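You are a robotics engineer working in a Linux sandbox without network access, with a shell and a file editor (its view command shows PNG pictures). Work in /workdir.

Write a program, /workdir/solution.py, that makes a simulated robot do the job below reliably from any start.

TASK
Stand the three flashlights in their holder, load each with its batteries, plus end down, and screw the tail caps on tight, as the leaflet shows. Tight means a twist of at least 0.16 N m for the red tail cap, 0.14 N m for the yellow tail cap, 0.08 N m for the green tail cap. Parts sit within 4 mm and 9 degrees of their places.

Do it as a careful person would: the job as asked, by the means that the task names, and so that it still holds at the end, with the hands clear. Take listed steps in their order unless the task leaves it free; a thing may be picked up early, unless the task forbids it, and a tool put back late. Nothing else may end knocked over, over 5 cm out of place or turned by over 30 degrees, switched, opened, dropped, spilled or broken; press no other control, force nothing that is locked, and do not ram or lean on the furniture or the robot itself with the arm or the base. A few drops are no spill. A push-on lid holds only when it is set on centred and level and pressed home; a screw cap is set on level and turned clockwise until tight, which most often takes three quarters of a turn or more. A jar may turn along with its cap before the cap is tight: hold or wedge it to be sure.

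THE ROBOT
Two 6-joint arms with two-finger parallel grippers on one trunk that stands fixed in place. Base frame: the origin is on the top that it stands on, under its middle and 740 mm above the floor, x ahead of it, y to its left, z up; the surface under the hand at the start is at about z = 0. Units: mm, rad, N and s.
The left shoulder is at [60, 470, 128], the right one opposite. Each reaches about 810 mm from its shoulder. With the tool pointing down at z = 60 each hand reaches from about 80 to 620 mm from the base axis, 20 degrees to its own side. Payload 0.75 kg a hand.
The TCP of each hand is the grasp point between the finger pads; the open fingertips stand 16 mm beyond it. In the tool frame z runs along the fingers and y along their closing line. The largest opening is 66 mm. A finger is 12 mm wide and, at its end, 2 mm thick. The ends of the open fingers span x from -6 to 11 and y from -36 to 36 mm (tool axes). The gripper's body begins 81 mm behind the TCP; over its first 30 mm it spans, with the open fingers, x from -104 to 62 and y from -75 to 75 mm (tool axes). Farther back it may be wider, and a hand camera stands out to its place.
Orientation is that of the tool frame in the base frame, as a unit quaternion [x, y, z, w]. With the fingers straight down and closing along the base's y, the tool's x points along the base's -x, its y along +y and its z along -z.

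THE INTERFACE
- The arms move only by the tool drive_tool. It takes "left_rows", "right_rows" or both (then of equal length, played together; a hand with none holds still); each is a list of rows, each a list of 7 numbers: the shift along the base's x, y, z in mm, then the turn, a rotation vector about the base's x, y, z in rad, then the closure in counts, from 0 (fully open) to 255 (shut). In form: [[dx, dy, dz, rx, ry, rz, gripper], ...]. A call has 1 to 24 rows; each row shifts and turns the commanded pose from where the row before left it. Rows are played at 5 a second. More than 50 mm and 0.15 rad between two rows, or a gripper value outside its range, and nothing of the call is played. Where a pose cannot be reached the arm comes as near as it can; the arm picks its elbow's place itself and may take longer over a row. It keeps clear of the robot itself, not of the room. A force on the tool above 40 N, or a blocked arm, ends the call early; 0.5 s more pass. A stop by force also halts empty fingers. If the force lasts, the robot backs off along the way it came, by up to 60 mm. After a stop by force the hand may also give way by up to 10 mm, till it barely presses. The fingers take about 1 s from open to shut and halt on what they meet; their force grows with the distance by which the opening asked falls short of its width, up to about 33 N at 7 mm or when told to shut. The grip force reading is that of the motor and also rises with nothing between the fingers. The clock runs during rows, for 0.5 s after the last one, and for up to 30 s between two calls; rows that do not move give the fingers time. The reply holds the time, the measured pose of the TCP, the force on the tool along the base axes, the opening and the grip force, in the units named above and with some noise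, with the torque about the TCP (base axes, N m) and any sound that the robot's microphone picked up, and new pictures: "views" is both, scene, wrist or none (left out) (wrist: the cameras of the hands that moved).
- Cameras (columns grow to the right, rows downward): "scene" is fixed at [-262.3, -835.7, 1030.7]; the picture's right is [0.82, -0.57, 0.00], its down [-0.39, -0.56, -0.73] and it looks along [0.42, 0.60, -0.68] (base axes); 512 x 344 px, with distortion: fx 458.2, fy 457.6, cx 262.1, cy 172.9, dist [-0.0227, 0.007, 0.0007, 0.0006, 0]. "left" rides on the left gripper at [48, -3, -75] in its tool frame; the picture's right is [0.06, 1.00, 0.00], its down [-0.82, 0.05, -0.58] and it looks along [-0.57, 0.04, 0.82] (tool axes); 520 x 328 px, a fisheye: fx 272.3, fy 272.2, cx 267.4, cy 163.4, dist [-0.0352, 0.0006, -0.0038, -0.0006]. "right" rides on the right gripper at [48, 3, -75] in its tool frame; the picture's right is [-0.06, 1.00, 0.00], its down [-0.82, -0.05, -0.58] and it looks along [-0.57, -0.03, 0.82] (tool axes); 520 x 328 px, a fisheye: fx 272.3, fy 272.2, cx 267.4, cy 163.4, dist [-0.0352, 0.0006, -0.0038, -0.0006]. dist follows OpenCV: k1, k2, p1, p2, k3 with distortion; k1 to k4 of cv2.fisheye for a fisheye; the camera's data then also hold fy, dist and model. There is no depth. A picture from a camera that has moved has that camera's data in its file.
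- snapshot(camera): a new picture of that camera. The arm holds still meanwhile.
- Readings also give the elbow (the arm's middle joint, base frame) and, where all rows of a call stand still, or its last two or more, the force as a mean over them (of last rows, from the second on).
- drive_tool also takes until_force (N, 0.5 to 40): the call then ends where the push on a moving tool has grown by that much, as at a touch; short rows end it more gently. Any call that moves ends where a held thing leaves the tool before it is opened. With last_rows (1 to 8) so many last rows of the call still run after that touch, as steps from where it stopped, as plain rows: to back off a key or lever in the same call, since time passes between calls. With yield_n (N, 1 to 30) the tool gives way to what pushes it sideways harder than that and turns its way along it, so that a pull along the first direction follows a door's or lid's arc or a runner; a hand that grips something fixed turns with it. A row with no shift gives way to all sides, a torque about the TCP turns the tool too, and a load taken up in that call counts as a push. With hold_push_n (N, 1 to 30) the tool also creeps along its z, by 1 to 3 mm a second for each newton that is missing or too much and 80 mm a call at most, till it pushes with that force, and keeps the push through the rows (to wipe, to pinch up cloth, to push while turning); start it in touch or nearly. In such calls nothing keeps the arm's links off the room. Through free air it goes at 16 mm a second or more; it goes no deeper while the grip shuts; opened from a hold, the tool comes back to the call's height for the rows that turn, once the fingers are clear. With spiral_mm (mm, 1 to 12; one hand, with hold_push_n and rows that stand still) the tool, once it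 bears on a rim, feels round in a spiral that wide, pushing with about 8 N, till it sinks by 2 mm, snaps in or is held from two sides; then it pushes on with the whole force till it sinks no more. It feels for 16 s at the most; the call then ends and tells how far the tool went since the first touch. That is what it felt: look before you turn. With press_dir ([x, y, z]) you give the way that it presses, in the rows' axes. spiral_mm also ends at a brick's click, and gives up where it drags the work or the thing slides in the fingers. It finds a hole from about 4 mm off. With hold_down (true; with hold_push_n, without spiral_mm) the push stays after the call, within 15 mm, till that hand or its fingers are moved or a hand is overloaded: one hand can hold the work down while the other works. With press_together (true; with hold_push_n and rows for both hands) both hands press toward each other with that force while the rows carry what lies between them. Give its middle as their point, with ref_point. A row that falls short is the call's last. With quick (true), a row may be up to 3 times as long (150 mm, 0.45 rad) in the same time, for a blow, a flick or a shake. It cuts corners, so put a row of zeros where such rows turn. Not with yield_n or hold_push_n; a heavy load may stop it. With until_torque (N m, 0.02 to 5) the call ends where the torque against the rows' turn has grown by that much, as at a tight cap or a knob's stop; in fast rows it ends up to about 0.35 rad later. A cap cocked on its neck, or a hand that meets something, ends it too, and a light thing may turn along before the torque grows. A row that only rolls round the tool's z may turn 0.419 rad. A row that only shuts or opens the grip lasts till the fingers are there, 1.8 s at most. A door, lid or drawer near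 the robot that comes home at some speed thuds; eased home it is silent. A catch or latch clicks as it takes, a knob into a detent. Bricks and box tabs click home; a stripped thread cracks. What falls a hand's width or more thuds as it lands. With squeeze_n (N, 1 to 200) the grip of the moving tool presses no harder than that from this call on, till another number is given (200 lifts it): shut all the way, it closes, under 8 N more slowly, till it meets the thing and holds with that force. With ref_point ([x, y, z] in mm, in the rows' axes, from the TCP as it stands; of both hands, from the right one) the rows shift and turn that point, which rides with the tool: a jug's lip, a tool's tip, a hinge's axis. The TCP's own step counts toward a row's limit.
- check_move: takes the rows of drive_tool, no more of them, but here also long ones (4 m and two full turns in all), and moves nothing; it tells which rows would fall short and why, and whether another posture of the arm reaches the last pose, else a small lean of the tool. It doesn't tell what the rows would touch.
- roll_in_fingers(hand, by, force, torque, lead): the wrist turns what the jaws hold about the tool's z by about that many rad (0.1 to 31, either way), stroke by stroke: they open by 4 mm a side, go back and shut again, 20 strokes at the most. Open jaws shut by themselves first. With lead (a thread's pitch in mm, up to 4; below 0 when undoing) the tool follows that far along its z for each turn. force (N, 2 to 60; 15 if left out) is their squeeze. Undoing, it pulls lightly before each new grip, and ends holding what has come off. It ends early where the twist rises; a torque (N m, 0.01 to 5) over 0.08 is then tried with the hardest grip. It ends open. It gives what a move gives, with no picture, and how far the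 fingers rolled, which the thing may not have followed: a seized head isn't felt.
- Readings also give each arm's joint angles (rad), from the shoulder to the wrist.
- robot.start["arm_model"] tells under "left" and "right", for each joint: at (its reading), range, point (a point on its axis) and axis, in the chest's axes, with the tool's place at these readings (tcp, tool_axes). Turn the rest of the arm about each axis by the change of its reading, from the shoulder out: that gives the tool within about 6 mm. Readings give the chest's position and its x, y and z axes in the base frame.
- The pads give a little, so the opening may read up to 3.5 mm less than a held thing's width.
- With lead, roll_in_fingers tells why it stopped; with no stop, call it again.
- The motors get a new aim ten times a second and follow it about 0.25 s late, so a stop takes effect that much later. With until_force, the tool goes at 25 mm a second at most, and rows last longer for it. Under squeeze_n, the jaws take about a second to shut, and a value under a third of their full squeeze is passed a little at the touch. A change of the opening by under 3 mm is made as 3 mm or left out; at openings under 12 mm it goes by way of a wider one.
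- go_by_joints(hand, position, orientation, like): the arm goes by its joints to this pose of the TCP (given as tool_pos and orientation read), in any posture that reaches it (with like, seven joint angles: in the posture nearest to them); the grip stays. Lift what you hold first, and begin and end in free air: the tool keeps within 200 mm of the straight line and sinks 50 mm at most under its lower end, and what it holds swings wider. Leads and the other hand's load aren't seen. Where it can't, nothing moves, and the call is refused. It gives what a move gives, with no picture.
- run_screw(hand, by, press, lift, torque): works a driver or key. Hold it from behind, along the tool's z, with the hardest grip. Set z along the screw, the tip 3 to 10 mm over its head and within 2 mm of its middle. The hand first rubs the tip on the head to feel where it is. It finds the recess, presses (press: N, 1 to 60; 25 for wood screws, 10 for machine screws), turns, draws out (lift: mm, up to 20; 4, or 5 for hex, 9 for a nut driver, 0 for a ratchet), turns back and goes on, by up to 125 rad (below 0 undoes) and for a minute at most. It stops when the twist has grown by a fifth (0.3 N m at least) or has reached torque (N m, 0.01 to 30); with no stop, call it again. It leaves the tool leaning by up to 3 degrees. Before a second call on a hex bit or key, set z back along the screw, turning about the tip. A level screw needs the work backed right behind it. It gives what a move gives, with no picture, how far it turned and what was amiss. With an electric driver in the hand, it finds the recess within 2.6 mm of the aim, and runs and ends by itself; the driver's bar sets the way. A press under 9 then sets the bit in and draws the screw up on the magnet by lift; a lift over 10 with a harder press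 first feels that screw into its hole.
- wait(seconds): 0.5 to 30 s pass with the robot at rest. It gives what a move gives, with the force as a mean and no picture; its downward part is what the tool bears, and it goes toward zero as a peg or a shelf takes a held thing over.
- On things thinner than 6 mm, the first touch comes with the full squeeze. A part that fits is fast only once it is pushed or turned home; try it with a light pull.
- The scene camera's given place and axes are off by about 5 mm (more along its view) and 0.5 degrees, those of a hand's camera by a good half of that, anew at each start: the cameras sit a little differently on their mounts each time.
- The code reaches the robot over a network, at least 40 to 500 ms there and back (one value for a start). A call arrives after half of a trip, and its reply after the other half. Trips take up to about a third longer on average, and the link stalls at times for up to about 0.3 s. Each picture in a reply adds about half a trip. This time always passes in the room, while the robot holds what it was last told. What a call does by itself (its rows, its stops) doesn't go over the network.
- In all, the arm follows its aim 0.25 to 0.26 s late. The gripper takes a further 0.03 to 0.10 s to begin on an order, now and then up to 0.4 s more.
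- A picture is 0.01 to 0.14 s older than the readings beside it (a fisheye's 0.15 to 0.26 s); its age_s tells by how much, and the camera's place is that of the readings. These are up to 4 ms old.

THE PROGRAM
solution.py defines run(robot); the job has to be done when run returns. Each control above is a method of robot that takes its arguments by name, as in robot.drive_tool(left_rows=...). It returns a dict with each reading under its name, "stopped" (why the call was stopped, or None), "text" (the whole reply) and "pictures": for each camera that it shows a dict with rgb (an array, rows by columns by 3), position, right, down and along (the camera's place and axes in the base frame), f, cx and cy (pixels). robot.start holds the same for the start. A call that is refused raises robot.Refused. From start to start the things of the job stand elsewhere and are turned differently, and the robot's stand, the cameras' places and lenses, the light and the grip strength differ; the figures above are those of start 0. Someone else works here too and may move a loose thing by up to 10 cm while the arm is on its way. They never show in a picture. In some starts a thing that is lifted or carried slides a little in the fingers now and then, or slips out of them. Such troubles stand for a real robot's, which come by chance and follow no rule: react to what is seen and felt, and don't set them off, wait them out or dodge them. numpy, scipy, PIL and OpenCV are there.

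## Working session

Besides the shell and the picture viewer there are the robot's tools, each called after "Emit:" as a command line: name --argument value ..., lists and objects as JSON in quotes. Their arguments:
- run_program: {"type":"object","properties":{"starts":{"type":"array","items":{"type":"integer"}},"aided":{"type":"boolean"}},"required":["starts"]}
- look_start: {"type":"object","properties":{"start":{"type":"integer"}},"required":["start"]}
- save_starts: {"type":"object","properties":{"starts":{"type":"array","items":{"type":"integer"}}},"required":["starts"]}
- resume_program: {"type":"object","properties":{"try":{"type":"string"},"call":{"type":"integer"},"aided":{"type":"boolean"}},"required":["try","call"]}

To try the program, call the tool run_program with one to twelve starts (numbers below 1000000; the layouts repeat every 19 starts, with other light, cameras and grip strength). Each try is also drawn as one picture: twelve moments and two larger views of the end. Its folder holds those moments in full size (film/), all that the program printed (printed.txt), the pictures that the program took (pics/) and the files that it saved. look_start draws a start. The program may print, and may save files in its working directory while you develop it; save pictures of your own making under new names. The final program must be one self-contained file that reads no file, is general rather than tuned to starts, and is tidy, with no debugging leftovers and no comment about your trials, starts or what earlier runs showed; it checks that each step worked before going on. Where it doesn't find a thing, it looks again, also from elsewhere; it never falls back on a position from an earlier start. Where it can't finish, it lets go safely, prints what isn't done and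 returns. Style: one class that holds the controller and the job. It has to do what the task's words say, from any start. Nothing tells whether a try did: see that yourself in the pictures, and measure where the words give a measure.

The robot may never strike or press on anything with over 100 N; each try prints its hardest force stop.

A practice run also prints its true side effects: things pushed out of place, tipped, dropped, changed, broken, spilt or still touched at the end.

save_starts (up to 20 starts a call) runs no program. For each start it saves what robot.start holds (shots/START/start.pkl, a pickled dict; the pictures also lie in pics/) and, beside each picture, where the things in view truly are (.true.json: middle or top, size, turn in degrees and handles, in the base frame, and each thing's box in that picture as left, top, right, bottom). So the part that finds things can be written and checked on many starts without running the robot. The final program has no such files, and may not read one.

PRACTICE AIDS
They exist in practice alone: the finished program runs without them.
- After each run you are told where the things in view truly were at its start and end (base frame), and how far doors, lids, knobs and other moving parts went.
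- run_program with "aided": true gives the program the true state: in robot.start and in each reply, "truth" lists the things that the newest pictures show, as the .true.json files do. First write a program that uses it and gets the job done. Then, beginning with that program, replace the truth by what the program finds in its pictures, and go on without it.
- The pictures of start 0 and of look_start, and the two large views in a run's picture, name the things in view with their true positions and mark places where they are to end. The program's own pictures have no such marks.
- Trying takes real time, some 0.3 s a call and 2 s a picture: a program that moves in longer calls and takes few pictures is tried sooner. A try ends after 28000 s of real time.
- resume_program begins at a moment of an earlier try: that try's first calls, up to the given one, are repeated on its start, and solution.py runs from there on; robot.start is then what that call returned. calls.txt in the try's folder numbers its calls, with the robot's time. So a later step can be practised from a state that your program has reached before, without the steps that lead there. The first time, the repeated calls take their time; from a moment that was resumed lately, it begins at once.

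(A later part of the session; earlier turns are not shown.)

```bash
cd /workdir && cat dev/x2.py dev/rec.py dev/build.py dev/t7.py dev/ed.py dev/calls.py dev/ov.py dev/rp.py; cat dev/lib.py
```

```text
def cap_test(j,cap):
    light=j.light_of(cap.kit); arm=None
    if cap.parent is not light:
        arm, goal = j.fetch(cap)
        j.insert(arm,cap,goal,3.0); j.attach(cap,light)
        if j.headroom(arm,cap)<min(5,j.headroom(j.other(arm),cap)):
            j.let_go(arm,cap,light); j.rise(arm,45,10.0); arm=None
    if arm is None:
        arm=max(j.arms,key=lambda a:j.headroom(a,cap))
        gr=[spin(a)@grasp_pose(cap,t) for t in (0,0.3) for a in circle(24)]
        j.take_hold(arm,cap,gr[np.argmin(j.rate_picks(arm,cap,j.pose(cap),gr))])
    h=arm.hand
    def tr(tag,snap=True):
        if snap: j.robot.snapshot(camera=h)
        a,b,c=j.true(cap),j.true(light),j.true(j.holder); r=j.reading; qc=backward(h,arm.command,0.5)
        j.say('   TRUE',tag,a and (a['centre'],a['yaw'],a['tilt']),b and (b['yaw'],b['tilt']),c and (c['centre'],c['yaw']),'F',r[h+'_contact_force'],r[h+'_moment'],'q6 %.3f lag %.3f'%(arm.q[5],qc[5]-arm.q[5] if qc is not None else 9),'z %.1f'%cap.pose[2,3],r[h+'_opening'])
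    tr('on'); j.checkpoint('on_'+cap.kit.name); total=0
    high=j.roll_range(arm,cap)[1] if j.relative(arm,cap)[0][2,2]<-0.995 else -9
    for stroke in range(12):
        if high-arm.q[5]<1.0: high=j.regrip(arm,cap); tr('regrip %.1f'%high)
        q0=arm.q[5]; stopped=j.roll(arm,high,0.1,PITCH,until_torque=cap.kit.twist); d=arm.q[5]-q0; total+=d
        cap.pose=cap.pose@shift(0,0,-PITCH*d/2/np.pi); tr('stroke %.2f'%total)
        if stopped:
            j.relax(arm); tr('relaxed')
            if high-arm.q[5]<1.5: high=j.regrip(arm,cap); tr('regrip')
            q0=arm.q[5]; stopped=j.roll(arm,q0+1.0,0.03,PITCH,until_torque=1.5*cap.kit.twist); d=arm.q[5]-q0; total+=d; tr('again %.2f'%total)
            if stopped and d<0.6: break
    j.relax(arm); tr('relaxed'); j.checkpoint('tight_'+cap.kit.name)
    if cap.kit.name=='yellow':
        if high-arm.q[5]<1.5: j.regrip(arm,cap)
        axis=arm.command[:3,2]
        for k in range(14):
            j.drive(arm,[np.concatenate([[0,0,0],axis])*0.02]*2+[np.zeros(6)]*2); tr('more')
    j.let_go(arm,cap,light); cap.done=True
    j.rise(arm,45,10.0); j.look([arm],cap)
def run(robot):
    j=Dev(Rec(robot)); j.note=lambda t:(print(t),j.say('MISHAP',t))
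    try:
        j.survey()
        for k in (2,0,1): j.carry_out(j.stand_light,j.light_of(KITS[k]))
        j.checkpoint('lights')
        for t in j.things:
            if t.kind=='cell': j.carry_out(j.load_cell,t)
        j.checkpoint('cells')
        for k in (2,0,1): j.carry_out(lambda t:cap_test(j,t),next(t for t in j.things if t.kind=='cap' and t.kit is KITS[k]))
    finally: j.dump()
import pickle, time, traceback
np.set_printoptions(suppress=True,linewidth=200,precision=1)
class Rec:
    def __init__(s,robot): s.r=robot; s.start=robot.start; s.Refused=robot.Refused; s.log=[('start',{},robot.start)]
    def __getattr__(s,n):
        def f(**k):
            r=getattr(s.r,n)(**k); s.log.append((n,k,r)); return r
        return f
    def save(s): pickle.dump(s.log,open('log.pkl','wb'))
def tname(t): return {'D':'d cell','C':'c cell','AA':'penlight cell'}[t.kit.cell] if t.kind=='cell' else 'flashlight holder' if t.kind=='holder' else t.name
def short(t): return f"{t.name[0]}{t.kind[0] if t.kind!='cell' else t.name[-1]}"
class Dev(FlashlightJob):
    n=0; notes=[]; goal=None; lines=[]; moves=''; last_truth={}
    def say(s,*a): s.lines.append(' '.join(map(str,a)))
    def order(s,c,**k):
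        r=super().order(c,**k)
        if r.get('stopped') or 'heard' in r['text'] or c!='drive_tool': s.say('  STOP',len(s.robot.log)-1,c,r.get('stopped'),'|',[x for x in r['text'].split('\n') if 'heard' in x])
        return r
    def measure(s,view,thing,extra=0.0):
        r=super().measure(view,thing,extra)
        if r: s.notes.append((thing,f"{short(thing)}{'+' if np.ndim(extra) else ''}{r.support:.2f}/{r.surprise:.0f}"))
        return r
    def true(s,t):
        c=middle(t,s.pose(t)); L=[x for x in s.robot.log[-1][2].get('truth',[]) if x['name']==tname(t)]
        return min(L,key=lambda x:np.linalg.norm(c-x['centre'])) if L else None
    def glide(s,arm,goal,step=6.0,tip=np.zeros(3),**k):
        r=super().glide(arm,goal,step,tip,**k); s.moves+='g%.1f,%.1f '%s.miss(arm,goal,tip); return r
    def trim(s,arm,goal,tip,*a):
        r=super().trim(arm,goal,tip,*a); s.moves+='t%.1f,%.1f '%s.miss(arm,goal,tip); return r
    def follow(s,v,wanted=()):
        s.notes=[]; arm=v.arm
        try: return super().follow(v,wanted)
        finally:
            s.n+=1; f=2; im=cv2.resize(v.picture['rgb'],None,fx=f,fy=f,interpolation=cv2.INTER_CUBIC)
            for t,T in s.bodies(v):
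                if t.kind=='cell' and t.done: continue
                for u in contour(v,t,T,s.bodies(v,t)).uv: cv2.circle(im,tuple(np.round(((u+0.5)*f-0.5)*16).astype(int)),12,(0,255,255),-1,cv2.LINE_AA,4)
            cv2.putText(im,str(s.n),(10,640),0,1.2,(255,255,255),2); cv2.imwrite(f'o{s.n:03d}.jpg',im[...,::-1])
            txt=''; W=[w for w in wanted if s.is_known(w)]
            if len(W)==2:
                a,b=W if W[0].parent in s.arms else W[::-1]; T,H=s.relative(a,b); R=s.pose(b)[:3,:3]
                seat=np.array([a.kit.socket,SOCKET_Y,PLATE_TOP]) if b is s.holder else UP*(a.kit or b.kit).height
                txt=f'tip {R@(T[:3,3]-seat)} sd {np.sqrt(np.diag(H@s.cov@H.T))[:3]} lean {(R@T[:3,2])[:2]*57.3}'
                ta,tb=s.true(a),s.true(b)
                if ta and tb: txt+=f" err {middle(a,s.pose(a))-middle(b,s.pose(b))-np.subtract(ta['centre'],tb['centre'])} tilt {ta['tilt']}"
            elif len(W)==1:
                a=W[0]; T=s.relative(a,arm)[0]; txt=f'in tool {T[:3,3]} op {s.opening(arm)}'; ta=s.true(a)
                if ta: txt+=f" err {middle(a,s.pose(a))-ta['centre']} tilt {ta['tilt']}"
            s.say(f' {s.n} c{len(s.robot.log)-1} {arm.hand[0]}',' '.join(txt.split()),' '.join(x for t,x in s.notes if any(t is w for w in wanted)),'<',s.moves,'#',' '.join(x for t,x in s.notes if not any(t is w for w in wanted))); s.moves=''
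    def forget(s,t): s.say('FORGET',t.name); super().forget(t)
    def pick(s,arm,t,g): s.say('PICK',t.name,arm.hand,round(s.reading['time'])); super().pick(arm,t,g)
    def watch(s,arm,p,b):
        r=super().watch(arm,p,b); d=p-s.pose(arm.camera)[:3,3]; s.moves+='w%d,%.0f,%.2f '%(r,np.linalg.norm(d),abs(unit(d[:2])@unit(b[:2]))); return r
    def relax(s,arm): super().relax(arm); s.moves+='rlx '
    def line_up(s,arm,t,g): s.say('LINE',t.name); return super().line_up(arm,t,g)
    def dump(s): open('notes.txt','w').write('\n'.join(s.lines)+'\n'); s.robot.save()
    def checkpoint(s,name):
        pickle.dump(flatten({k:v for k,v in vars(s).items() if k not in('robot','notes','note')}),open(name+'.pkl','wb')); s.say('CHECK',name,len(s.robot.log)-1)

def flatten(state):
    """plain-data copy of the job's state (Bags become numbered dicts)"""
    table=[]; ids={}
    def go(x):
        if isinstance(x,Bag):
            if any(x is k for k in KITS): return ('KIT',KITS.index(x))
            if id(x) not in ids: ids[id(x)]=len(table); table.append(None); table[ids[id(x)]]={k:go(v) for k,v in vars(x).items()}
            return ('BAG',ids[id(x)])
        if isinstance(x,list): return [go(v) for v in x]
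        return x
    return {k:go(v) for k,v in state.items()},table
def restore(robot,path):
    state,table=pickle.load(open(path,'rb')); bags=[Bag() for _ in table]
    def go(x):
        if isinstance(x,tuple) and len(x)==2 and isinstance(x[0],str): return KITS[x[1]] if x[0]=='KIT' else bags[x[1]]
        if isinstance(x,list): return [go(v) for v in x]
        return x
    for b,d in zip(bags,table): vars(b).update({k:go(v) for k,v in d.items()})
    j=Dev.__new__(Dev); vars(j).update({k:go(v) for k,v in state.items()}); j.robot=Rec(robot); j.reading=robot.start; return j
import sys,os
src=''.join(open('/workdir/src/'+f).read() for f in sorted(os.listdir('/workdir/src')) if f.endswith('.py'))
for f in sys.argv[1:]: src+='\n\n'+open('/workdir/dev/'+f).read()
open('/workdir/solution.py','w').write(src)
from lib import *
from lay import truth
from sv import tname
class R: pass
LEAF={1:(618,-9,-92),4:None}
def scene(s):
    r=R(); r.start=pickle.load(open(f'shots/{s}/start.pkl','rb')); j=FlashlightJob(r); T=truth(s); used=[]
    for t in j.things:
        g=next((x for x in T if x['name']==tname(t) and not any(x is u for u in used)),None)
        if g is None: continue
        used.append(g); a=np.radians(g['yaw'])
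        t.pose=shift(*g['centre'])@(spin(a+np.pi/2)@frame(turn(1,np.pi/2)) if t.kind=='cell' else spin(a))@shift(0,0,-t.length/2)
    pts=map_points(); taken=np.zeros(MAP_SHAPE[:2],bool)
    L=[x for x in T if 'leaflet' in x['name']]
    c,a=(L[0]['centre'],L[0]['yaw']) if L else ({6:(554,-190,0),10:(543,-91,0)}.get(s,(max(x['centre'][0] for x in T if abs(x['centre'][1])<300)+150,-100,0)),-90)
    d=np.abs(apply(inverse(shift(*c)@spin(np.radians(a))),pts)); taken|=(d[...,0]<220)&(d[...,1]<108)
    ymax=max(x['centre'][1] for x in T if 'cell' in x['name'] or 'cap' in x['name'] or x['name'].endswith('flashlight'))
    taken|=(pts[...,1]>max(ymax+130,360))&(pts[...,0]>200); taken|=pts[...,0]<-60; taken|=np.hypot(pts[...,0],pts[...,1])<50
    j.bare=~taken
    for t in j.known():
        if t.kind=='cell': j.bare&=np.linalg.norm(pts-middle(t,t.pose),axis=-1)>45
    for p in SHOULDER.values(): j.bare&=np.linalg.norm((pts-p)[...,:2],axis=-1)>115
    depth=np.cumsum(taken&(pts[...,0]>400),axis=0)*MAP_STEP; j.field=distance_field(taken*np.clip(50+2.2*depth,95,280))
    for a in j.arms: a.q=PARKED*MIRROR[a.hand]
    return j
if __name__=='__main__':
  for s in map(int,sys.argv[1:]):
    j=scene(s); t0=time.time(); out=[]
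    for t in [j.light_of(KITS[k]) for k in (2,0,1)]+[t for t in j.things if t.kind=='cell']+[t for k in (2,0,1) for t in j.things if t.kind=='cap' and t.kit is KITS[k]]:
        if t.pose is None: continue
        g=j.goal_of(t); p=j.plan(t,t.pose,g); txt=(t.name[0]+t.kind[0] if t.kind!='cell' else t.kit.cell)+':'
        if p is None:
            r=j.plan_relay(t,t.pose,g)
            if r: txt+=f'[{r.plan.arm.hand[0]} {r.plan.cost:.1f}]'; t.pose=r.goal.seats[0]; p=j.plan(t,t.pose,g)
        txt+=f'{p.arm.hand[0]}{p.cost:.1f}' if p else 'NONE'
        out.append(txt); t.parent,t.pose=g.base,g.seats[0]@shift(0,0,-40*(t.kind=='cell'))
    print(s,' '.join(out),round(time.time()-t0),flush=True)
def sub(path, old, new):
    path='/workdir/src/'+path; s=open(path).read(); assert s.count(old)==1,(path,s.count(old),old); open(path,'w').write(s.replace(old,new))
def between(path, a, b, new):
    path='/workdir/src/'+path; s=open(path).read(); i=s.index(a); j=len(s) if b is None else s.index(b,i+1); open(path,'w').write(s[:i]+new+s[j:])
import sys,pickle,os,numpy as np
src=''.join(open('/workdir/src/'+f).read() for f in sorted(os.listdir('/workdir/src')) if f.endswith('.py')); exec(src)
np.set_printoptions(suppress=True,linewidth=220,precision=1)
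run,hand,a,b=sys.argv[1],sys.argv[2],int(sys.argv[3]),int(sys.argv[4])
L=pickle.load(open(f'/workdir/runs/{run}/log.pkl','rb'))
rd=lambda r:frame(Rotation.from_quat(r[hand+'_orientation']).as_matrix(),r[hand+'_tool_pos'])
cmd=rd(L[0][2]); mount=inverse(cmd)@read_picture(L[0][2]['pictures'][hand]).pose
for i,(n,k,r) in enumerate(L[:b+1]):
    for row in k.get(hand+'_rows',[]): cmd=frame(Rotation.from_rotvec(row[3:6]).as_matrix()@cmd[:3,:3],cmd[:3,3]+row[:3])
    if i>=a:
        if n=='snapshot':
            if k['camera']==hand: T=read_picture(r['pictures'][hand]).pose@inverse(mount); print(i,'snap   ',T[:3,3],'q',np.round(1000*backward(hand,T,1)))
        else:
            T=rd(r); q=backward(hand,T,1); qc=backward(hand,cmd,1)
            print(i,n[:5],len(k.get(hand+'_rows',[])),T[:3,3],'q',np.round(1000*q),'lag',None if qc is None else np.round(1000*(qc-q)),cmd[:3,3]-T[:3,3],'F',r[hand+'_contact_force'],'op',r[hand+'_opening'],r['stopped'] or '',[x for x in r['text'].split('\n') if x and not x.startswith(('left','right','chest','time','stopped'))] or '')
    if n!='snapshot' and n!='start' and r['stopped'] and (hand+'_rows' in k or k.get('hand')==hand): cmd=rd(r)
import sys,cv2,numpy as np
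run=sys.argv[1]; ims=[cv2.imread(f'/workdir/runs/{run}/o{int(n):03d}.jpg') for n in sys.argv[2:]]
cols=1 if len(ims)==1 else 2 if len(ims)<=6 else 3; f=1 if len(ims)<=2 else 0.8 if len(ims)<=4 else 0.62
ims=[cv2.resize(i,None,fx=f,fy=f,interpolation=cv2.INTER_AREA) for i in ims]
while len(ims)%cols: ims.append(ims[0]*0)
cv2.imwrite('/workdir/v/a.png',np.vstack([np.hstack(ims[i:i+cols]) for i in range(0,len(ims),cols)]))
"""replay a run's own solution.py against its log; hook file optional"""
import sys,pickle,os
run=sys.argv[1]
os.makedirs('/tmp/rp',exist_ok=True); os.chdir('/tmp/rp')
class End(Exception): pass
class Replay:
    class Refused(Exception): pass
    def __init__(s,run): s.L=pickle.load(open(f'/workdir/runs/{run}/log.pkl','rb')); s.start=s.L[0][2]; s.i=0
    def __getattr__(s,n):
        def f(**k):
            s.i+=1
            if s.i>=len(s.L) or s.L[s.i][0]!=n: raise End((s.i,n))
            return s.L[s.i][2]
        return f
exec(open(f'/workdir/runs/{run}/solution.py').read())
Rec.save=lambda s:None
if len(sys.argv)>2: exec(open(sys.argv[2] if sys.argv[2][0]=='/' else '/workdir/dev/'+sys.argv[2]).read())
try: run(Replay(sys.argv[1]))
except End as e: print('end',e)
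import sys,pickle,json,glob,time
exec(''.join(open('/workdir/src/'+f).read() for f in sorted(__import__('os').listdir('/workdir/src')) if f.endswith('.py')))
np.set_printoptions(suppress=True,linewidth=200,precision=2)
def show(ims,name='v/a.png',cols=2,f=1.5):
    ims=[cv2.resize(np.ascontiguousarray(i),None,fx=f,fy=f,interpolation=cv2.INTER_CUBIC) for i in ims]
    h=max(i.shape[0] for i in ims); w=max(i.shape[1] for i in ims)
    ims=[np.pad(i,((0,h-i.shape[0]),(0,w-i.shape[1]),(0,0))) for i in ims]
    while len(ims)%cols: ims.append(ims[0]*0)
    cv2.imwrite(name,np.vstack([np.hstack(ims[i:i+cols]) for i in range(0,len(ims),cols)])[...,::-1])
```

```bash
cd /workdir && for s in 7 2; do echo == $s; sed -n '/CHECK cells/,$p' runs/021_start$s/notes.txt | cut -d'#' -f1 | cut -c1-190 | head -75; done
```

```text
== 7
CHECK cells 372
PICK green tail cap right 691
 138 c375 r in tool [ 26.6 -4.1 128.5] op 54.5 err [ 1.6 -0.4 -0.3] tilt 0 gc0.94/2 <  
 139 c377 r in tool [19.3 -0.3 63.2] op 54.5 err [ 1.7 -0.5 -0.4] tilt 0 gc1.00/1 < g2.1,2.4  
 140 c379 r in tool [10.3 -0.4 31.1] op 54.5 err [ 1.6 -0.5 -0.4] tilt 0 gc0.98/1 < g1.7,0.3  
 141 c383 r in tool [ 8. 0. 22.3] op 28.6 err [ 1.1 -1.1 -0.7] tilt 1 gc0.98/0 < g0.7,0.3 g2.0,-6.2  
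LINE green tail cap
 142 c390 r tip [-0.5 7.4 40.6] sd [0.4 0.8 1.3] lean [ 0.3 -0. ] err [-0.5 0.4 -1.9] tilt 1 gl0.81/2 gc1.00/0 < w1,234,0.39  
 143 c391 l tip [-0.5 6.7 42. ] sd [0.3 0.3 0.4] lean [ 0.3 -0.1] err [-0.6 -0.2 -0.5] tilt 1 gl0.74/3 gc0.68/1 <  
 144 c393 r tip [-1.2 0. 12.9] sd [0.3 0.5 0.8] lean [ 0. -0.2] err [-0.3 0. 0.4] tilt 0 gl0.81/2 gc0.91/0 < g0.9,-3.4  
 145 c394 l tip [-1.2 0. 12.7] sd [0.3 0.3 0.3] lean [ 0.1 -0.1] err [-0.2 0.1 -0.8] tilt 0 gl0.71/1 gc0.64/0 gc+0.63/0 <  
 146 c396 r tip [-0.1 -0.7 5.4] sd [0.2 0.3 0.5] lean [-0. -0.] err [-0.2 -0.6 -0.1] tilt 0 gl0.87/0 gc1.00/0 < g0.9,-0.7  
 147 c397 l tip [-0.1 -0.7 5.4] sd [0.2 0.2 0.3] lean [-0. 0.1] err [-0.2 -0.6 -0.1] tilt 0 gl0.81/1 gc0.52/0 gc+0.54/0 <  
 148 c399 r tip [-0.1 -1.5 -4.1] sd [0.2 0.3 0.5] lean [-0.3 -0.1] err [-0.2 -1.5 0.4] tilt 0 gl0.78/1 gc1.00/0 < g1.5,3.2  
 149 c400 l tip [-0.2 -1.3 -4.4] sd [0.2 0.3 0.3] lean [-0.3 -0.1] err [-0.3 -1.2 0.1] tilt 0 gl0.79/4 gc0.54/0 gc+0.51/0 <  
 150 c408 l in tool [ 7.7 -1.4 142. ] op 54.5 err [-1.1 -3.1 -3. ] tilt 0 gc0.86/1 < rlx g2.0,5.4  
 151 c411 l in tool [-0.6 -0. 61.7] op 54.5 err [-0.9 -3.2 -3.8] tilt 0 gc0.95/1 < g2.9,-0.6 t0.8,-2.7  
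 152 c413 l in tool [ 0.9 0.2 32.9] op 54.5 err [-0.9 -3.2 -3.9] tilt 0 gc0.91/0 < g1.1,0.7  
   TRUE on ([214.0, 71.0, 165.0], 13.0, 0) (-80.0, 0) ([233.0, -14.0, 14.0], 99.0) F [1.0, -2.0, 6.0] [0.01, 0.15, 0.01] q6 0.084 lag -0.013 z 138.8 28.6
CHECK on_green 416
   TRUE stroke 2.69 ([215.0, 72.0, 164.0], -141.0, 0) (-85.0, 0) ([233.0, -14.0, 14.0], 99.0) F [-1.8, 6.6, 0.7] [-0.14, 0.0, 0.05] q6 2.776 lag 0.013 z 138.1 28.9
 153 c424 l tip [-0.2 -0.3 -6.3] sd [0.3 0.3 0.5] lean [-0.1 -1.3] err [-0.3 -0.5 -1.8] tilt 0 gl0.62/0 gl+0.48/14 gc0.96/11 < g0.6,0.5 rlx  
 154 c427 l tip [-0.2 -0.3 -6.1] sd [0.2 0.3 0.4] lean [-0.2 -0.9] err [-0.3 -0.4 -1.6] tilt 0 gl0.65/0 gc0.94/1 < g3.5,-5.6 g0.2,-0.8  
   TRUE regrip 2.8 ([216.0, 72.0, 164.0], -139.0, 0) (-82.0, 0) ([233.0, -14.0, 14.0], 99.0) F [2.0, -7.7, -0.3] [-0.07, -0.09, -0.01] q6 -2.772 lag 0.015 z 140.9 28.4
   TRUE stroke 8.26 ([216.0, 76.0, 173.0], -98.0, 2) (-85.0, 2) ([233.0, -14.0, 14.0], 99.0) F [1.1, -0.6, 0.7] [0.24, 0.05, 0.05] q6 2.798 lag 0.019 z 139.5 28.4
 155 c438 l tip [-0.2 -0.3 -7.5] sd [0.2 0.2 0.4] lean [-0.2 -0.7] err [-0.3 -0.4 -2. ] tilt 0 gl0.58/1 gl+0.29/26 gc0.94/0 < rlx  
 156 c443 l tip [-0.2 -0.3 -7.4] sd [0.2 0.2 0.4] lean [-0.2 -0.5] err [-0.3 -0.3 -1.9] tilt 0 gl0.62/0 gl+0.47/2 gc0.99/1 < g2.7,-0.4 t0.5,-3.2 t1.2,0.4 t0.8,0.6  
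   TRUE regrip 2.8 ([215.0, 73.0, 163.0], -96.0, 0) (-82.0, 0) ([233.0, -14.0, 14.0], 99.0) F [-2.7, 6.2, 0.7] [-0.28, -0.05, 0.0] q6 -2.807 lag 0.017 z 139.6 28.6
   TRUE stroke 13.87 ([216.0, 74.0, 163.0], -56.0, 1) (-85.0, 1) ([233.0, -14.0, 14.0], 99.0) F [-1.7, 4.1, 0.7] [0.19, 0.03, 0.03] q6 2.798 lag 0.021 z 138.2 28.6
 157 c454 l tip [-0.2 -0.3 -8.9] sd [0.2 0.2 0.3] lean [-0.2 -0.4] err [-0.2 -0.2 -1.4] tilt 0 gl0.53/2 gl+0.46/8 gc0.98/1 < rlx  
 158 c457 l tip [-0.2 -0.2 -8.9] sd [0.2 0.2 0.3] lean [-0.2 -0.2] err [-0.2 -0.2 -1.4] tilt 0 gl0.45/0 gl+0.53/1 gc0.98/1 < g2.1,1.5 t0.3,-0.3  
FORGET holder
MISHAP the green flashlight is not seen where it was expected
 159 c472 l in tool [ -2. 0.7 123.6] op 53.7 err [-2.1 -1.1 -0.9] tilt 0 gc0.88/0 < rlx rlx  
 160 c474 l in tool [-2.2 -0.8 65.5] op 53.7 err [-2.1 -1.3 -0.8] tilt 0 gc0.80/2 < g2.2,2.4  
 161 c476 l in tool [-1.6 1.3 32.2] op 53.7 err [-2. -1.4 -0.8] tilt 0 gc0.90/1 < g1.7,0.1  
   TRUE on ([215.0, 72.0, 161.0], -54.0, 0) (-83.0, 0) ([233.0, -14.0, 14.0], 99.0) F [-1.0, -0.3, 5.5] [0.01, 0.17, -0.01] q6 -0.165 lag 0.001 z 138.0 28.4
CHECK on_green 479
   TRUE stroke 2.95 ([215.0, 75.0, 161.0], 136.0, 1) (-84.0, 1) ([233.0, -14.0, 14.0], 99.0) F [0.6, 3.2, 1.2] [-0.11, -0.03, 0.06] q6 2.788 lag 0.015 z 137.3 28.4
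 162 c487 l tip [-0.2 -0.2 -9.8] sd [0.2 0.2 0.3] lean [-0.1 -0.3] err [-0.1 -0.3 -2.3] tilt 0 gl0.54/0 gl+0.46/1 gc1.00/2 < g0.5,-0.7 rlx  
 163 c490 l tip [-0.2 -0.2 -9.7] sd [0.2 0.2 0.3] lean [-0.1 -0.2] err [-0.2 -0.3 -2.2] tilt 0 gl0.63/0 gl+0.50/2 gc1.00/1 < g2.2,-7.8 g0.5,-0.6  
   TRUE regrip 2.8 ([216.0, 72.0, 161.0], 137.0, 0) (-82.0, 0) ([233.0, -14.0, 14.0], 99.0) F [1.5, -6.1, 0.5] [-0.1, -0.11, 0.01] q6 -2.780 lag 0.022 z 137.3 28.6
  STOP 494 drive_tool stopped in row 5 (left hand): the torque grew by the amount asked; the commanded pose is now the measured one | []
   TRUE stroke 5.24 ([216.0, 74.0, 160.0], 10.0, 1) (-83.0, 1) ([233.0, -14.0, 14.0], 99.0) F [0.9, -1.6, 0.7] [0.21, 0.05, -0.04] q6 -0.494 lag 0.000 z 136.8 28.6
   TRUE relaxed ([218.0, 72.0, 160.0], 10.0, 1) (-84.0, 1) ([233.0, -14.0, 14.0], 99.0) F [3.1, -6.5, 7.0] [0.36, -0.04, 0.02] q6 -0.484 lag 0.011 z 136.8 28.9
  STOP 498 drive_tool stopped in row 4 (left hand): the torque grew by the amount asked; the commanded pose is now the measured one | []
   TRUE again 5.28 ([217.0, 72.0, 160.0], 10.0, 1) (-84.0, 1) ([233.0, -14.0, 14.0], 99.0) F [1.2, -2.0, 3.5] [0.15, 0.08, -0.03] q6 -0.438 lag 0.000 z 136.8 28.9
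   TRUE relaxed ([220.0, 71.0, 160.0], 10.0, 2) (-84.0, 2) ([233.0, -14.0, 14.0], 99.0) F [2.7, -4.9, 8.3] [0.43, -0.05, 0.09] q6 -0.432 lag 0.015 z 136.8 28.9
CHECK tight_green 501
 164 c505 l in tool [10.2 2.9 73.4] op 54.0 err [-0.7 -2.9 -3.6] tilt 0 gc0.98/2 < rlx rlx rlx g2.3,5.1  
PICK red tail cap right 965
 165 c509 r in tool [ 42.4 -1.3 123.2] op 65.6 err [-0. -0.3 -0.1] tilt 0 rc0.98/0 <  
 166 c511 r in tool [19.9 0.1 63.4] op 65.6 err [-0. -0.3 -0.1] tilt 0 rc0.97/0 < g1.1,2.5  
 167 c514 r in tool [ 8.9 -0.9 29.9] op 65.6 err [-0. -0.2 -0.1] tilt 0 rc0.94/0 < g2.5,-1.3 t1.7,-1.4  
 168 c518 r in tool [ 9.2 -0.1 21.5] op 47.5 err [-0.2 0. 0.2] tilt 1 rc0.98/0 < g0.7,-0.6 g1.6,-9.9  
LINE red tail cap
 169 c522 r tip [ 1.2 -0.8 53.8] sd [0.4 0.5 0.9] lean [-0.4 -0.7] err [ 0.2 -0.1 -1.2] tilt 1 rl0.82/2 rc0.96/0 < w1,296,0.39  
 170 c523 l tip [ 0.9 -1.7 55.1] sd [0.3 0.3 0.4] lean [-0.5 -0.8] err [-0.2 -1. 0.1] tilt 1 rl0.88/4 rc0.90/4 <  
 171 c525 r tip [-1.6 -0.6 14.1] sd [0.3 0.3 0.5] lean [-0.4 -0.6] err [-0.7 0.1 -0.9] tilt 1 rl0.84/0 rc0.89/0 < g1.7,-1.2  
 172 c526 l tip [-1.7 -0.8 14.3] sd [0.2 0.3 0.4] lean [-0.3 -0.6] err [-0.8 -0.1 -0.7] tilt 1 rl0.92/1 rc0.78/1 <  
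 173 c528 r tip [-0.7 0.5 6.1] sd [0.2 0.3 0.4] lean [ 0.2 -0.3] err [-0.7 -0.7 -0.9] tilt 1 rl0.80/0 rc0.98/0 < g1.0,0.3  
 174 c529 l tip [-0.8 0.5 5.9] sd [0.2 0.2 0.3] lean [ 0.1 -0.2] err [-0.9 -0.7 -1.1] tilt 1 rl0.95/1 rc0.67/5 <  
 175 c531 r tip [ 0.4 0.6 -5.7] sd [0.2 0.3 0.4] lean [-0.1 -0.4] err [ 0.3 0.4 -1.7] tilt 0 rl0.71/0 rc0.97/0 < g0.8,1.6  
 176 c532 l tip [ 0.3 0.3 -5.5] sd [0.2 0.2 0.3] lean [-0.1 -0.4] err [ 0.2 0.1 -1.5] tilt 0 rl1.00/1 rc0.70/1 <  
   TRUE on ([243.0, -98.0, 186.0], -152.0, 0) (-141.0, 0) ([233.0, -14.0, 14.0], 99.0) F [-1.7, 0.9, 8.9] [-0.3, 0.01, 0.03] q6 -0.196 lag 0.014 z 162.5 47.5
CHECK on_red 533
 177 c536 r tip [ 0.2 0.4 -5.6] sd [0.2 0.2 0.3] lean [-0.3 -0.3] err [ 0.1 0.2 -1.6] tilt 0 rl0.74/0 rc0.91/2 < rlx  
 178 c539 r tip [ 0.2 0.4 -5.7] sd [0.2 0.2 0.3] lean [-0.3 -0.3] err [ 0.1 0.2 -1.7] tilt 0 rl0.83/2 rc0.88/1 < g1.8,-2.4 t0.6,0.2  
 179 c541 r tip [ 0.2 0.5 -5.8] sd [0.2 0.2 0.2] lean [-0.3 -0.4] err [ 0.1 0.2 -1.8] tilt 0 rl0.48/0 rl+0.62/6 rc0.80/1 <  
FORGET holder
MISHAP the red flashlight is not seen where it was expected
 180 c559 r in tool [ 6.9 -1.4 130.6] op 64.5 err [-15.9 18.6 -4.4] tilt 9 rc0.22/18 rc+0.21/9 < rlx rlx  
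MISHAP the red tail cap is not seen where it was expected
 181 c563 r in tool [ 0.8 0.4 133.1] op 64.5 err [-15.6 19.2 -5.1] tilt 9 rc0.18/9 rc+0.19/7 < rlx rlx  
MISHAP the red tail cap is not seen where it was expected
== 2
CHECK cells 444
PICK green tail cap right 976
 157 c447 r in tool [ 0.8 -12.9 123.3] op 54.5 err [-4.3 -1.3 -0.2] tilt 0 gc0.97/1 <  
 158 c449 r in tool [-1.8 1.3 64.7] op 54.5 err [-4.2 -1.3 -0.2] tilt 0 gc0.99/0 < g2.1,1.3  
 159 c451 r in tool [-1.3 1. 32.4] op 54.5 err [-4.1 -1.3 -0.2] tilt 0 gc0.86/1 < g1.4,-0.1  
 160 c457 r in tool [-0.3 0.1 23.2] op 28.4 err [-3.8 -1.8 -0.2] tilt 0 gc0.89/0 < g2.0,-2.2 t2.4,0.6 t1.2,-0.2 g1.9,0.1  
LINE green tail cap
 161 c463 r tip [ 1.3 3.8 37.4] sd [0.5 0.3 0.8] lean [1.9 0.2] err [ 0. -0.4 -1.1] tilt 2 gl0.83/3 gc0.93/0 < w1,296,0.24  
 162 c464 l tip [ 1.3 3.6 38.3] sd [0.4 0.3 0.4] lean [ 1.7 -0.3] err [-0. -0.7 -0.2] tilt 2 gl0.58/1 gl+0.57/0 gc0.95/3 <  
 163 c466 r tip [-0.7 0.4 19.1] sd [0.4 0.2 0.5] lean [ 0.8 -0.2] err [ 0.8 0.1 -1.4] tilt 1 gl0.86/0 gc0.85/0 < g0.8,3.5  
 164 c467 l tip [-0.7 0.4 19.3] sd [0.3 0.2 0.4] lean [ 0.8 -0.3] err [ 0.8 0.1 -1.2] tilt 1 gl0.61/0 gl+0.65/0 gc0.76/0 <  
 165 c469 r tip [-0.5 -0.5 4.1] sd [0.3 0.2 0.4] lean [ 0.5 -0.4] err [ 0.9 -0.9 -0.4] tilt 1 gl0.65/1 gc0.85/0 < g0.4,-1.9  
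 166 c470 l tip [-0.8 -1.5 4.4] sd [0.6 0.3 0.6] lean [2.6 8.1] err [ 1.1 -0.1 -1.3] tilt 1 gl0.81/1 gc0.52/0 gc+0.76/2 <  
 167 c473 r tip [-0.4 -0.3 6.4] sd [0.5 0.3 0.6] lean [ 0.3 -0.5] err [ 0.9 0.4 -1.1] tilt 8 gl0.69/0 gc0.79/2 < g1.1,3.1 t0.6,1.4  
 168 c474 l tip [-0.5 -0.5 7.1] sd [0.5 0.3 0.5] lean [-1.4 -7.5] err [ 0.4 -1.3 -0.5] tilt 8 gl0.73/1 gc0.61/7 gc+0.78/2 <  
 169 c476 r tip [ 0.4 1.4 -5. ] sd [0.4 0.3 0.6] lean [ 0. -1.9] err [ 0.6 -0.2 -1.5] tilt 0 gl0.83/4 gc0.79/1 < g1.1,2.0  
 170 c477 l tip [ 0.3 1.2 -5. ] sd [0.3 0.3 0.4] lean [ 0.1 -1.6] err [ 0.6 -0.3 -1.5] tilt 0 gl0.89/5 gc0.72/0 <  
   TRUE on ([316.0, -115.0, 165.0], 110.0, 0) (151.0, 0) ([310.0, -28.0, 14.0], -89.0) F [-4.3, -5.4, 3.4] [0.22, -0.01, 0.01] q6 -0.308 lag 0.025 z 142.0 28.4
CHECK on_green 478
   TRUE stroke 3.14 ([315.0, -115.0, 164.0], -67.0, 0) (149.0, 0) ([310.0, -28.0, 14.0], -89.0) F [-4.4, -4.9, 2.5] [0.07, 0.08, 0.02] q6 2.831 lag -0.004 z 141.2 28.7
 171 c484 r tip [ 0.3 1.1 -5.6] sd [0.3 0.2 0.3] lean [ 0.1 -1.2] err [ 0.5 0.6 -1.1] tilt 0 gl0.61/1 gl+0.58/3 gc0.92/1 < rlx  
 172 c489 r tip [ 0.3 1. -5.6] sd [0.3 0.2 0.3] lean [-0. -1.] err [ 0.5 0.5 -1.1] tilt 0 gl0.70/0 gc0.89/1 < g3.0,-0.8 t1.3,0.3 t1.0,-0.1 t1.0,0.2  
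 173 c492 r tip [ 0.3 0.9 -5.7] sd [0.2 0.2 0.3] lean [-0.1 -0.7] err [ 0.5 0.5 -1.2] tilt 0 gl0.74/2 gc1.00/1 <  
 174 c496 r tip [ 0.4 0.8 -5.8] sd [0.2 0.2 0.3] lean [-0.1 -0.5] err [ 0.6 0.4 -1.3] tilt 0 gl0.77/0 gc0.94/2 < g1.1,-3.3 t1.2,-0.4 t0.9,0.7  
   TRUE regrip 2.8 ([315.0, -116.0, 164.0], -67.0, 0) (149.0, 0) ([310.0, -28.0, 14.0], -89.0) F [1.4, -0.3, 3.6] [-0.18, 0.08, 0.03] q6 -2.787 lag -0.005 z 141.2 28.1
   TRUE stroke 8.73 ([315.0, -116.0, 163.0], -27.0, 0) (146.0, 0) ([310.0, -28.0, 14.0], -89.0) F [-3.1, -5.0, 0.2] [0.06, -0.06, -0.01] q6 2.800 lag -0.003 z 139.8 28.4
 175 c507 r tip [ 0.4 0.7 -7.2] sd [0.2 0.2 0.3] lean [-0.1 -0.5] err [ 0.6 0.4 -0.7] tilt 0 gl0.68/1 gc0.95/1 < rlx  
 176 c513 r tip [ 0.4 0.7 -7.2] sd [0.2 0.2 0.3] lean [-0.1 -0.5] err [ 0.6 0.4 -0.7] tilt 0 gl0.73/0 gc0.94/0 < g1.9,4.4 t1.2,0.6 t0.5,-2.2 t1.5,-1.2 t0.9,2.2  
   TRUE regrip 2.8 ([315.0, -116.0, 162.0], -27.0, 0) (147.0, 0) ([310.0, -28.0, 14.0], -89.0) F [-3.3, -4.8, -0.2] [0.19, -0.09, -0.02] q6 -2.805 lag -0.007 z 139.8 28.4
   TRUE stroke 14.34 ([316.0, -118.0, 161.0], 12.0, 1) (147.0, 1) ([310.0, -28.0, 14.0], -89.0) F [-2.2, -5.6, 0.9] [0.04, -0.11, 0.04] q6 2.806 lag -0.011 z 138.4 28.4
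 177 c524 r tip [ 0.4 0.7 -8.6] sd [0.2 0.2 0.3] lean [-0.2 -0.5] err [ 0.5 0.4 -1.1] tilt 0 gl0.68/1 gc0.91/1 < rlx  
 178 c527 r tip [ 0.4 0.6 -8.6] sd [0.2 0.1 0.3] lean [-0.2 -0.5] err [ 0.5 0.3 -1.1] tilt 0 gl0.73/0 gc0.90/0 < g2.6,1.5 t0.7,-1.0  
   TRUE regrip 2.8 ([315.0, -117.0, 161.0], 11.0, 0) (147.0, 0) ([310.0, -28.0, 14.0], -89.0) F [-0.6, -0.9, 2.3] [-0.07, -0.03, -0.01] q6 -2.809 lag -0.005 z 138.4 28.7
  STOP 532 drive_tool stopped in row 11 (right hand): the torque grew by the amount asked; the commanded pose is now the measured one | []
   TRUE stroke 19.06 ([315.0, -116.0, 160.0], 113.0, 0) (148.0, 0) ([310.0, -28.0, 14.0], -89.0) F [-2.7, -3.3, -0.4] [0.21, -0.2, 0.02] q6 1.911 lag 0.000 z 137.3 28.4
   TRUE relaxed ([315.0, -112.0, 160.0], 113.0, 1) (148.0, 2) ([310.0, -28.0, 14.0], -89.0) F [1.9, 4.2, 10.4] [-0.48, 0.35, 0.07] q6 1.908 lag -0.002 z 137.3 28.7
 179 c538 r tip [ 0.2 0.5 -9.8] sd [0.2 0.1 0.2] lean [-0.1 -0.4] err [ 0.4 0.3 -1.3] tilt 0 gl0.59/1 gl+0.44/2 gc0.97/2 < rlx rlx  
 180 c541 r tip [ 0.2 0.5 -9.9] sd [0.2 0.1 0.2] lean [-0.1 -0.4] err [ 0.4 0.2 -1.4] tilt 0 gl0.57/1 gl+0.53/10 gc0.93/1 < g1.4,2.9 t0.8,0.7  
 181 c544 r tip [ 0.2 0.5 -9.9] sd [0.2 0.1 0.2] lean [-0.1 -0.3] err [ 0.4 0.2 -1.4] tilt 0 gl0.73/0 gc0.97/1 <  
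 182 c548 r tip [ 0.2 0.4 -9.9] sd [0.1 0.1 0.2] lean [-0.1 -0.3] err [ 0.4 0.2 -1.4] tilt 0 gl0.90/0 gc0.97/0 < t1.9,0.4 g1.6,0.4 t0.8,0.6  
   TRUE regrip ([315.0, -117.0, 160.0], 114.0, 0) (149.0, 0) ([310.0, -28.0, 14.0], -89.0) F [5.1, 5.3, -0.4] [-0.14, 0.09, 0.02] q6 -2.795 lag -0.015 z 137.1 28.4
  STOP 551 drive_tool stopped in row 5 (right hand): the torque grew by the amount asked; the commanded pose is now the measured one | []
   TRUE again 19.14 ([315.0, -117.0, 160.0], 109.0, 0) (147.0, 0) ([310.0, -28.0, 14.0], -89.0) F [-3.3, -4.6, 0.4] [0.27, -0.19, 0.0] q6 -2.711 lag 0.000 z 137.1 28.4
   TRUE relaxed ([317.0, -116.0, 160.0], 109.0, 1) (147.0, 1) ([310.0, -28.0, 14.0], -89.0) F [4.8, 4.7, 6.8] [-0.41, 0.01, 0.0] q6 -2.733 lag 0.002 z 137.1 28.4
CHECK tight_green 554
 183 c558 r in tool [-2. 2.8 75.4] op 54.5 err [-4.2 -0.9 -2.8] tilt 0 gc0.99/1 < rlx rlx g2.6,5.9  
PICK red tail cap left 1234
 184 c561 l in tool [ -1.7 -0.3 144.4] op 65.7 err [-5.3 1.3 -0.2] tilt 0 rc0.90/0 <  
 185 c564 l in tool [ 1.9 1.4 67.2] op 65.7 err [-5.4 1.3 -0.2] tilt 0 rc0.95/0 < g4.1,-6.1 g2.4,4.2  
 186 c567 l in tool [-0.7 0.3 30.6] op 65.7 err [-5.4 1.3 -0.2] tilt 0 rc0.92/1 < g3.2,-3.8 t0.2,-1.4  
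 187 c572 l in tool [-1. -0.1 22.2] op 47.9 err [-5.2 0.5 -0.9] tilt 1 rc0.86/0 < g1.5,1.2 t0.3,-0.5 g1.4,3.7  
LINE red tail cap
 188 c578 l tip [ 1.1 -10.5 23.1] sd [0.3 0.4 0.6] lean [ 0.5 -0.7] err [ 0.2 -0.8 -1.9] tilt 2 rl0.67/5 rc0.88/0 < w1,239,0.24  
 189 c579 r tip [ 0.9 -10.3 23.8] sd [0.3 0.3 0.3] lean [ 1.3 -1. ] err [ 0.2 -0.6 -1.2] tilt 2 rl0.74/0 rc0.92/4 <  
 190 c581 l tip [ 1.1 0.8 16.6] sd [0.3 0.3 0.7] lean [ 0.2 -0.4] err [ 0.1 -0.3 -1.4] tilt 1 rl0.54/2 rl+0.68/2 rc0.89/0 < g1.4,0.6  
 191 c582 r tip [ 1.1 0.8 16.8] sd [0.3 0.3 0.3] lean [ 0.4 -0.4] err [ 0.2 -0.3 -1.2] tilt 1 rl0.75/0 rc0.89/0 <  
 192 c586 l tip [-0.2 0.5 6.6] sd [0.3 0.3 0.6] lean [-0.1 0.2] err [-0.1 -0.5 -1.4] tilt 1 rc0.87/0 < g1.5,-0.3 t1.2,-0.3 t0.5,1.0  
 193 c587 r tip [-0.1 0.6 7.2] sd [0.3 0.3 0.3] lean [-0.2 0.2] err [-0.1 -0.4 -0.8] tilt 1 rl0.85/0 rc0.88/1 <  
 194 c589 l tip [-0.5 -0.5 -4.9] sd [0.2 0.3 0.4] lean [-0.1 0.2] err [ 0.5 -0.5 -0.9] tilt 0 rl0.50/1 rl+0.60/1 rc0.87/0 < g0.9,2.5  
 195 c590 r tip [-0.5 -0.5 -4.9] sd [0.2 0.2 0.3] lean [-0.1 0.2] err [ 0.5 -0.5 -0.9] tilt 0 rl0.95/0 rc0.97/0 <  
   TRUE on ([313.0, 56.0, 186.0], 65.0, 0) (-150.0, 0) ([310.0, -28.0, 14.0], -89.0) F [4.6, -6.7, 1.7] [0.11, 0.14, -0.02] q6 0.056 lag -0.013 z 163.1 47.9
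CHECK on_red 591
   TRUE stroke 2.73 ([309.0, 59.0, 191.0], -91.0, 2) (-151.0, 2) ([310.0, -28.0, 14.0], -89.0) F [-5.9, 9.1, -9.3] [-0.33, 0.05, 0.01] q6 2.784 lag 0.005 z 162.5 47.5
 196 c599 l tip [-0.5 -0.4 -5.5] sd [0.2 0.2 0.3] lean [-0.1 0.2] err [-0.5 -0.3 -0.5] tilt 0 rc0.86/2 < rlx  
FORGET holder
MISHAP the red flashlight is not seen where it was expected
 197 c615 l in tool [ 38.1 4.7 116.3] op 64.7 err [-3.3 -0.1 -0.7] tilt 0 rc0.92/2 < rlx rlx  
 198 c617 l in tool [19.6 1.3 63.1] op 64.7 err [-3.3 -0.7 -0.7] tilt 0 rc0.89/1 < g2.1,2.6  
 199 c619 l in tool [ 8.5 0.9 29.4] op 64.7 err [-3.6 -0.5 -0.8] tilt 0 rc0.85/2 < g1.9,-2.0  
   TRUE on ([314.0, 56.0, 185.0], -90.0, 0) (-150.0, 0) ([310.0, -28.0, 14.0], -89.0) F [0.1, -1.2, 8.1] [0.29, 0.03, 0.05] q6 0.073 lag -0.026 z 162.3 47.9
CHECK on_red 622
 200 c625 l tip [-0.3 -0.2 -5.7] sd [0.2 0.2 0.2] lean [0.2 0.3] err [-0.2 0.1 -0.7] tilt 0 rl0.78/0 rc0.83/1 < g0.9,1.0 rlx  
 201 c628 l tip [-0.3 -0.2 -5.8] sd [0.2 0.2 0.2] lean [0.2 0.3] err [-0.2 0.1 -0.8] tilt 0 rl0.65/0 rc0.76/1 < g2.6,-0.9 t0.7,0.1  
 202 c630 l tip [-0.3 -0.2 -5.8] sd [0.2 0.2 0.2] lean [0.2 0.4] err [-0.2 0.2 -0.8] tilt 0 rl0.00/0 rl+0.46/4 rc0.92/2 <  
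FORGET holder
```

```bash
cd /workdir && head -30 runs/021_start0/notes.txt | cut -c1-220
```

```text
PICK green flashlight left 70
 1 c36 l in tool [119. 8. 224.3] op 49.0 err [-0.8 2. 0.7] tilt 0 gl0.00/0 gl+0.00/0 < g2.6,-1.9 g0.8,-2.7  # hh0.87/1 yl0.80/1 C20.93/3
FORGET green flashlight
MISHAP the green flashlight is not seen where it was expected
PICK green flashlight left 142
 2 c53 l in tool [113.7 3.5 219.5] op 49.0 err [-1.3 3.3 0.6] tilt 0 gl0.88/2 < rlx rlx  # hh0.91/0 rc0.97/1 yl0.93/4
 3 c55 l in tool [ 85.5 -0.1 160.5] op 49.0 err [-1.5 3.2 0.6] tilt 0 gl0.80/0 < g1.0,-0.1  # hh0.90/1 rc0.80/1 yl0.84/1 gc0.85/1
 4 c57 l in tool [ 62.2 -1. 119.3] op 49.0 err [-1.2 2.9 0.5] tilt 0 gl0.76/0 < g2.0,-0.3  # hh0.81/0 rc0.96/0 D11.00/0 D20.93/0 yl0.79/0
 5 c63 l in tool [ 57.2 -0.6 111.2] op 23.6 err [-0.2 2.6 0.3] tilt 1 gl0.75/2 < g1.6,-0.9 t1.2,-1.0 t1.1,-0.3 g2.2,-1.9  # hh0.88/0 rc0.79/0 yl0.83/1
LINE green flashlight
 6 c66 l in tool [ 56.9 -0.7 111.8] op 23.6 err [-1.5 0.4 -0. ] tilt 1 gl0.74/1 <  # rl0.95/1 yc0.93/2 C10.69/0 C20.97/0 C30.89/1
 7 c68 l in tool [ 56.9 -0.7 112. ] op 23.6 err [-1.6 0.4 0.1] tilt 1 gl0.71/0 < g1.3,-0.2  # rl0.80/1 yc0.90/0 C10.72/0 C20.94/0 C30.85/0
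 8 c75 l in tool [ 86. -2.5 162.6] op 49.5 err [-1.7 1.7 0.5] tilt 0 gl0.83/0 < g1.8,-3.8 t0.6,-0.5 g0.7,3.6 rlx g0.7,0.1  # rl0.96/0 yc0.98/0 C10.73/0 C30.90/0
PICK green flashlight right 189
 9 c81 r in tool [ 11.4 -4.3 253. ] op 49.0 err [-0.7 2. 0.6] tilt 0 gl0.93/2 <  # hh0.90/2 yl0.82/6 C20.79/3
 10 c83 r in tool [ 3.5 1.5 180.1] op 49.0 err [-0.7 2. 0.6] tilt 0 gl0.60/0 gl+0.62/0 < g1.3,-0.8  # hh0.88/1 D10.22/1 yl0.93/1 C10.00/0 C20.69/1
 11 c85 r in tool [ 1.9 0.7 133.5] op 49.0 err [-0.8 2. 0.7] tilt 0 gl0.69/1 < g1.1,-0.3  # hh0.76/1 D10.45/1 yl0.98/0 C10.77/29 C20.85/1
 12 c89 r in tool [ 3.9 -0.5 123.7] op 22.9 err [0. 2.7 0.3] tilt 1 gl0.85/0 < g0.6,-0.7 g1.3,-1.5  # hh0.89/1 C10.00/0 C20.74/1
LINE green flashlight
 13 c92 r tip [ 2.1 3.8 59. ] sd [0.5 0.6 0.8] lean [ 0.1 -1. ] err [ 0.4 -0.7 0.1] tilt 1 hh0.77/4 gl0.54/7 gl+0.58/3 < w1,378,0.18  # yl0.90/0 C20.82/0 gc0.91/1
 14 c93 l tip [ 1.8 3.2 59.3] sd [0.5 0.4 0.5] lean [ 0.2 -0.8] err [ 0.3 -1. 0.4] tilt 1 hh0.91/0 gl0.92/2 <  # rl0.96/1 yl0.77/0 C10.83/0 C20.93/1 C30.82/0
 15 c95 r tip [ 1.1 1.7 35.7] sd [0.4 0.4 0.6] lean [ 0. -1.] err [ 0.2 -0.9 0.8] tilt 1 hh0.79/1 gl0.49/3 gl+0.49/0 < g2.1,1.0  # yl0.94/0 C20.68/0 gc0.97/0
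 16 c96 l tip [ 0.9 1.5 35.5] sd [0.4 0.3 0.5] lean [ 0.1 -0.8] err [ 0.2 -0.8 0.6] tilt 1 hh0.90/0 gl0.83/2 <  # rl0.93/1 yl0.76/0 C10.77/0 C20.89/1 C30.85/0
 17 c98 r tip [ 1. -0.5 26.7] sd [0.3 0.3 0.5] lean [ 0. -0.4] err [ 0.2 -1.3 0.9] tilt 1 hh0.79/0 gl0.52/2 gl+0.51/0 < g0.8,2.3  # yl0.98/1 C20.67/0 gc0.96/0
 18 c99 l tip [ 0.9 -0.6 26.5] sd [0.3 0.3 0.4] lean [ 0.1 -0.3] err [ 0.1 -1.3 0.7] tilt 1 hh0.94/0 gl0.86/1 <  # rl0.94/1 yl0.75/0 C10.79/0 C20.89/0 C30.88/0
 19 c101 r tip [ 0.4 -0.5 22.3] sd [0.3 0.3 0.4] lean [ 0.2 -0.1] err [-0.1 -0.8 1.5] tilt 1 hh0.80/0 gl0.51/1 gl+0.53/0 < t0.6,-2.1  # yl0.96/0 C20.66/0 gc1.00/0
 20 c102 l tip [ 0.3 -0.5 22.1] sd [0.3 0.3 0.4] lean [ 0.3 -0. ] err [-0.1 -0.8 1.3] tilt 1 hh0.91/0 gl0.84/1 <  # rl0.93/0 yl0.77/0 C10.80/0 C20.86/0 C30.88/0
 21 c105 r tip [-0.3 -0.2 1.3] sd [0.3 0.3 0.4] lean [ 0.3 -0. ] err [ 0.3 -1.4 0.5] tilt 1 hh0.85/1 gl0.51/2 gl+0.54/1 < g0.3,0.5 g0.4,2.1  # yl0.94/0 C20.70/2 gc1.00/2
 22 c106 l tip [-0.4 -0.3 1.3] sd [0.3 0.3 0.4] lean [0.4 0.1] err [ 0.2 -1.4 0.5] tilt 1 hh0.93/0 gl0.68/1 <  # rl0.95/0 yl0.80/0 C10.77/0 C20.86/0 C30.88/0
 23 c110 r in tool [ 0.1 -2.2 178.8] op 49.0 err [ 0.6 3.4 -0.5] tilt 0 gl0.58/2 gl+0.60/3 < rlx g1.4,-1.5  # hh0.86/0 D10.00/0 yl0.94/0 C20.67/0 gc0.90/0
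```

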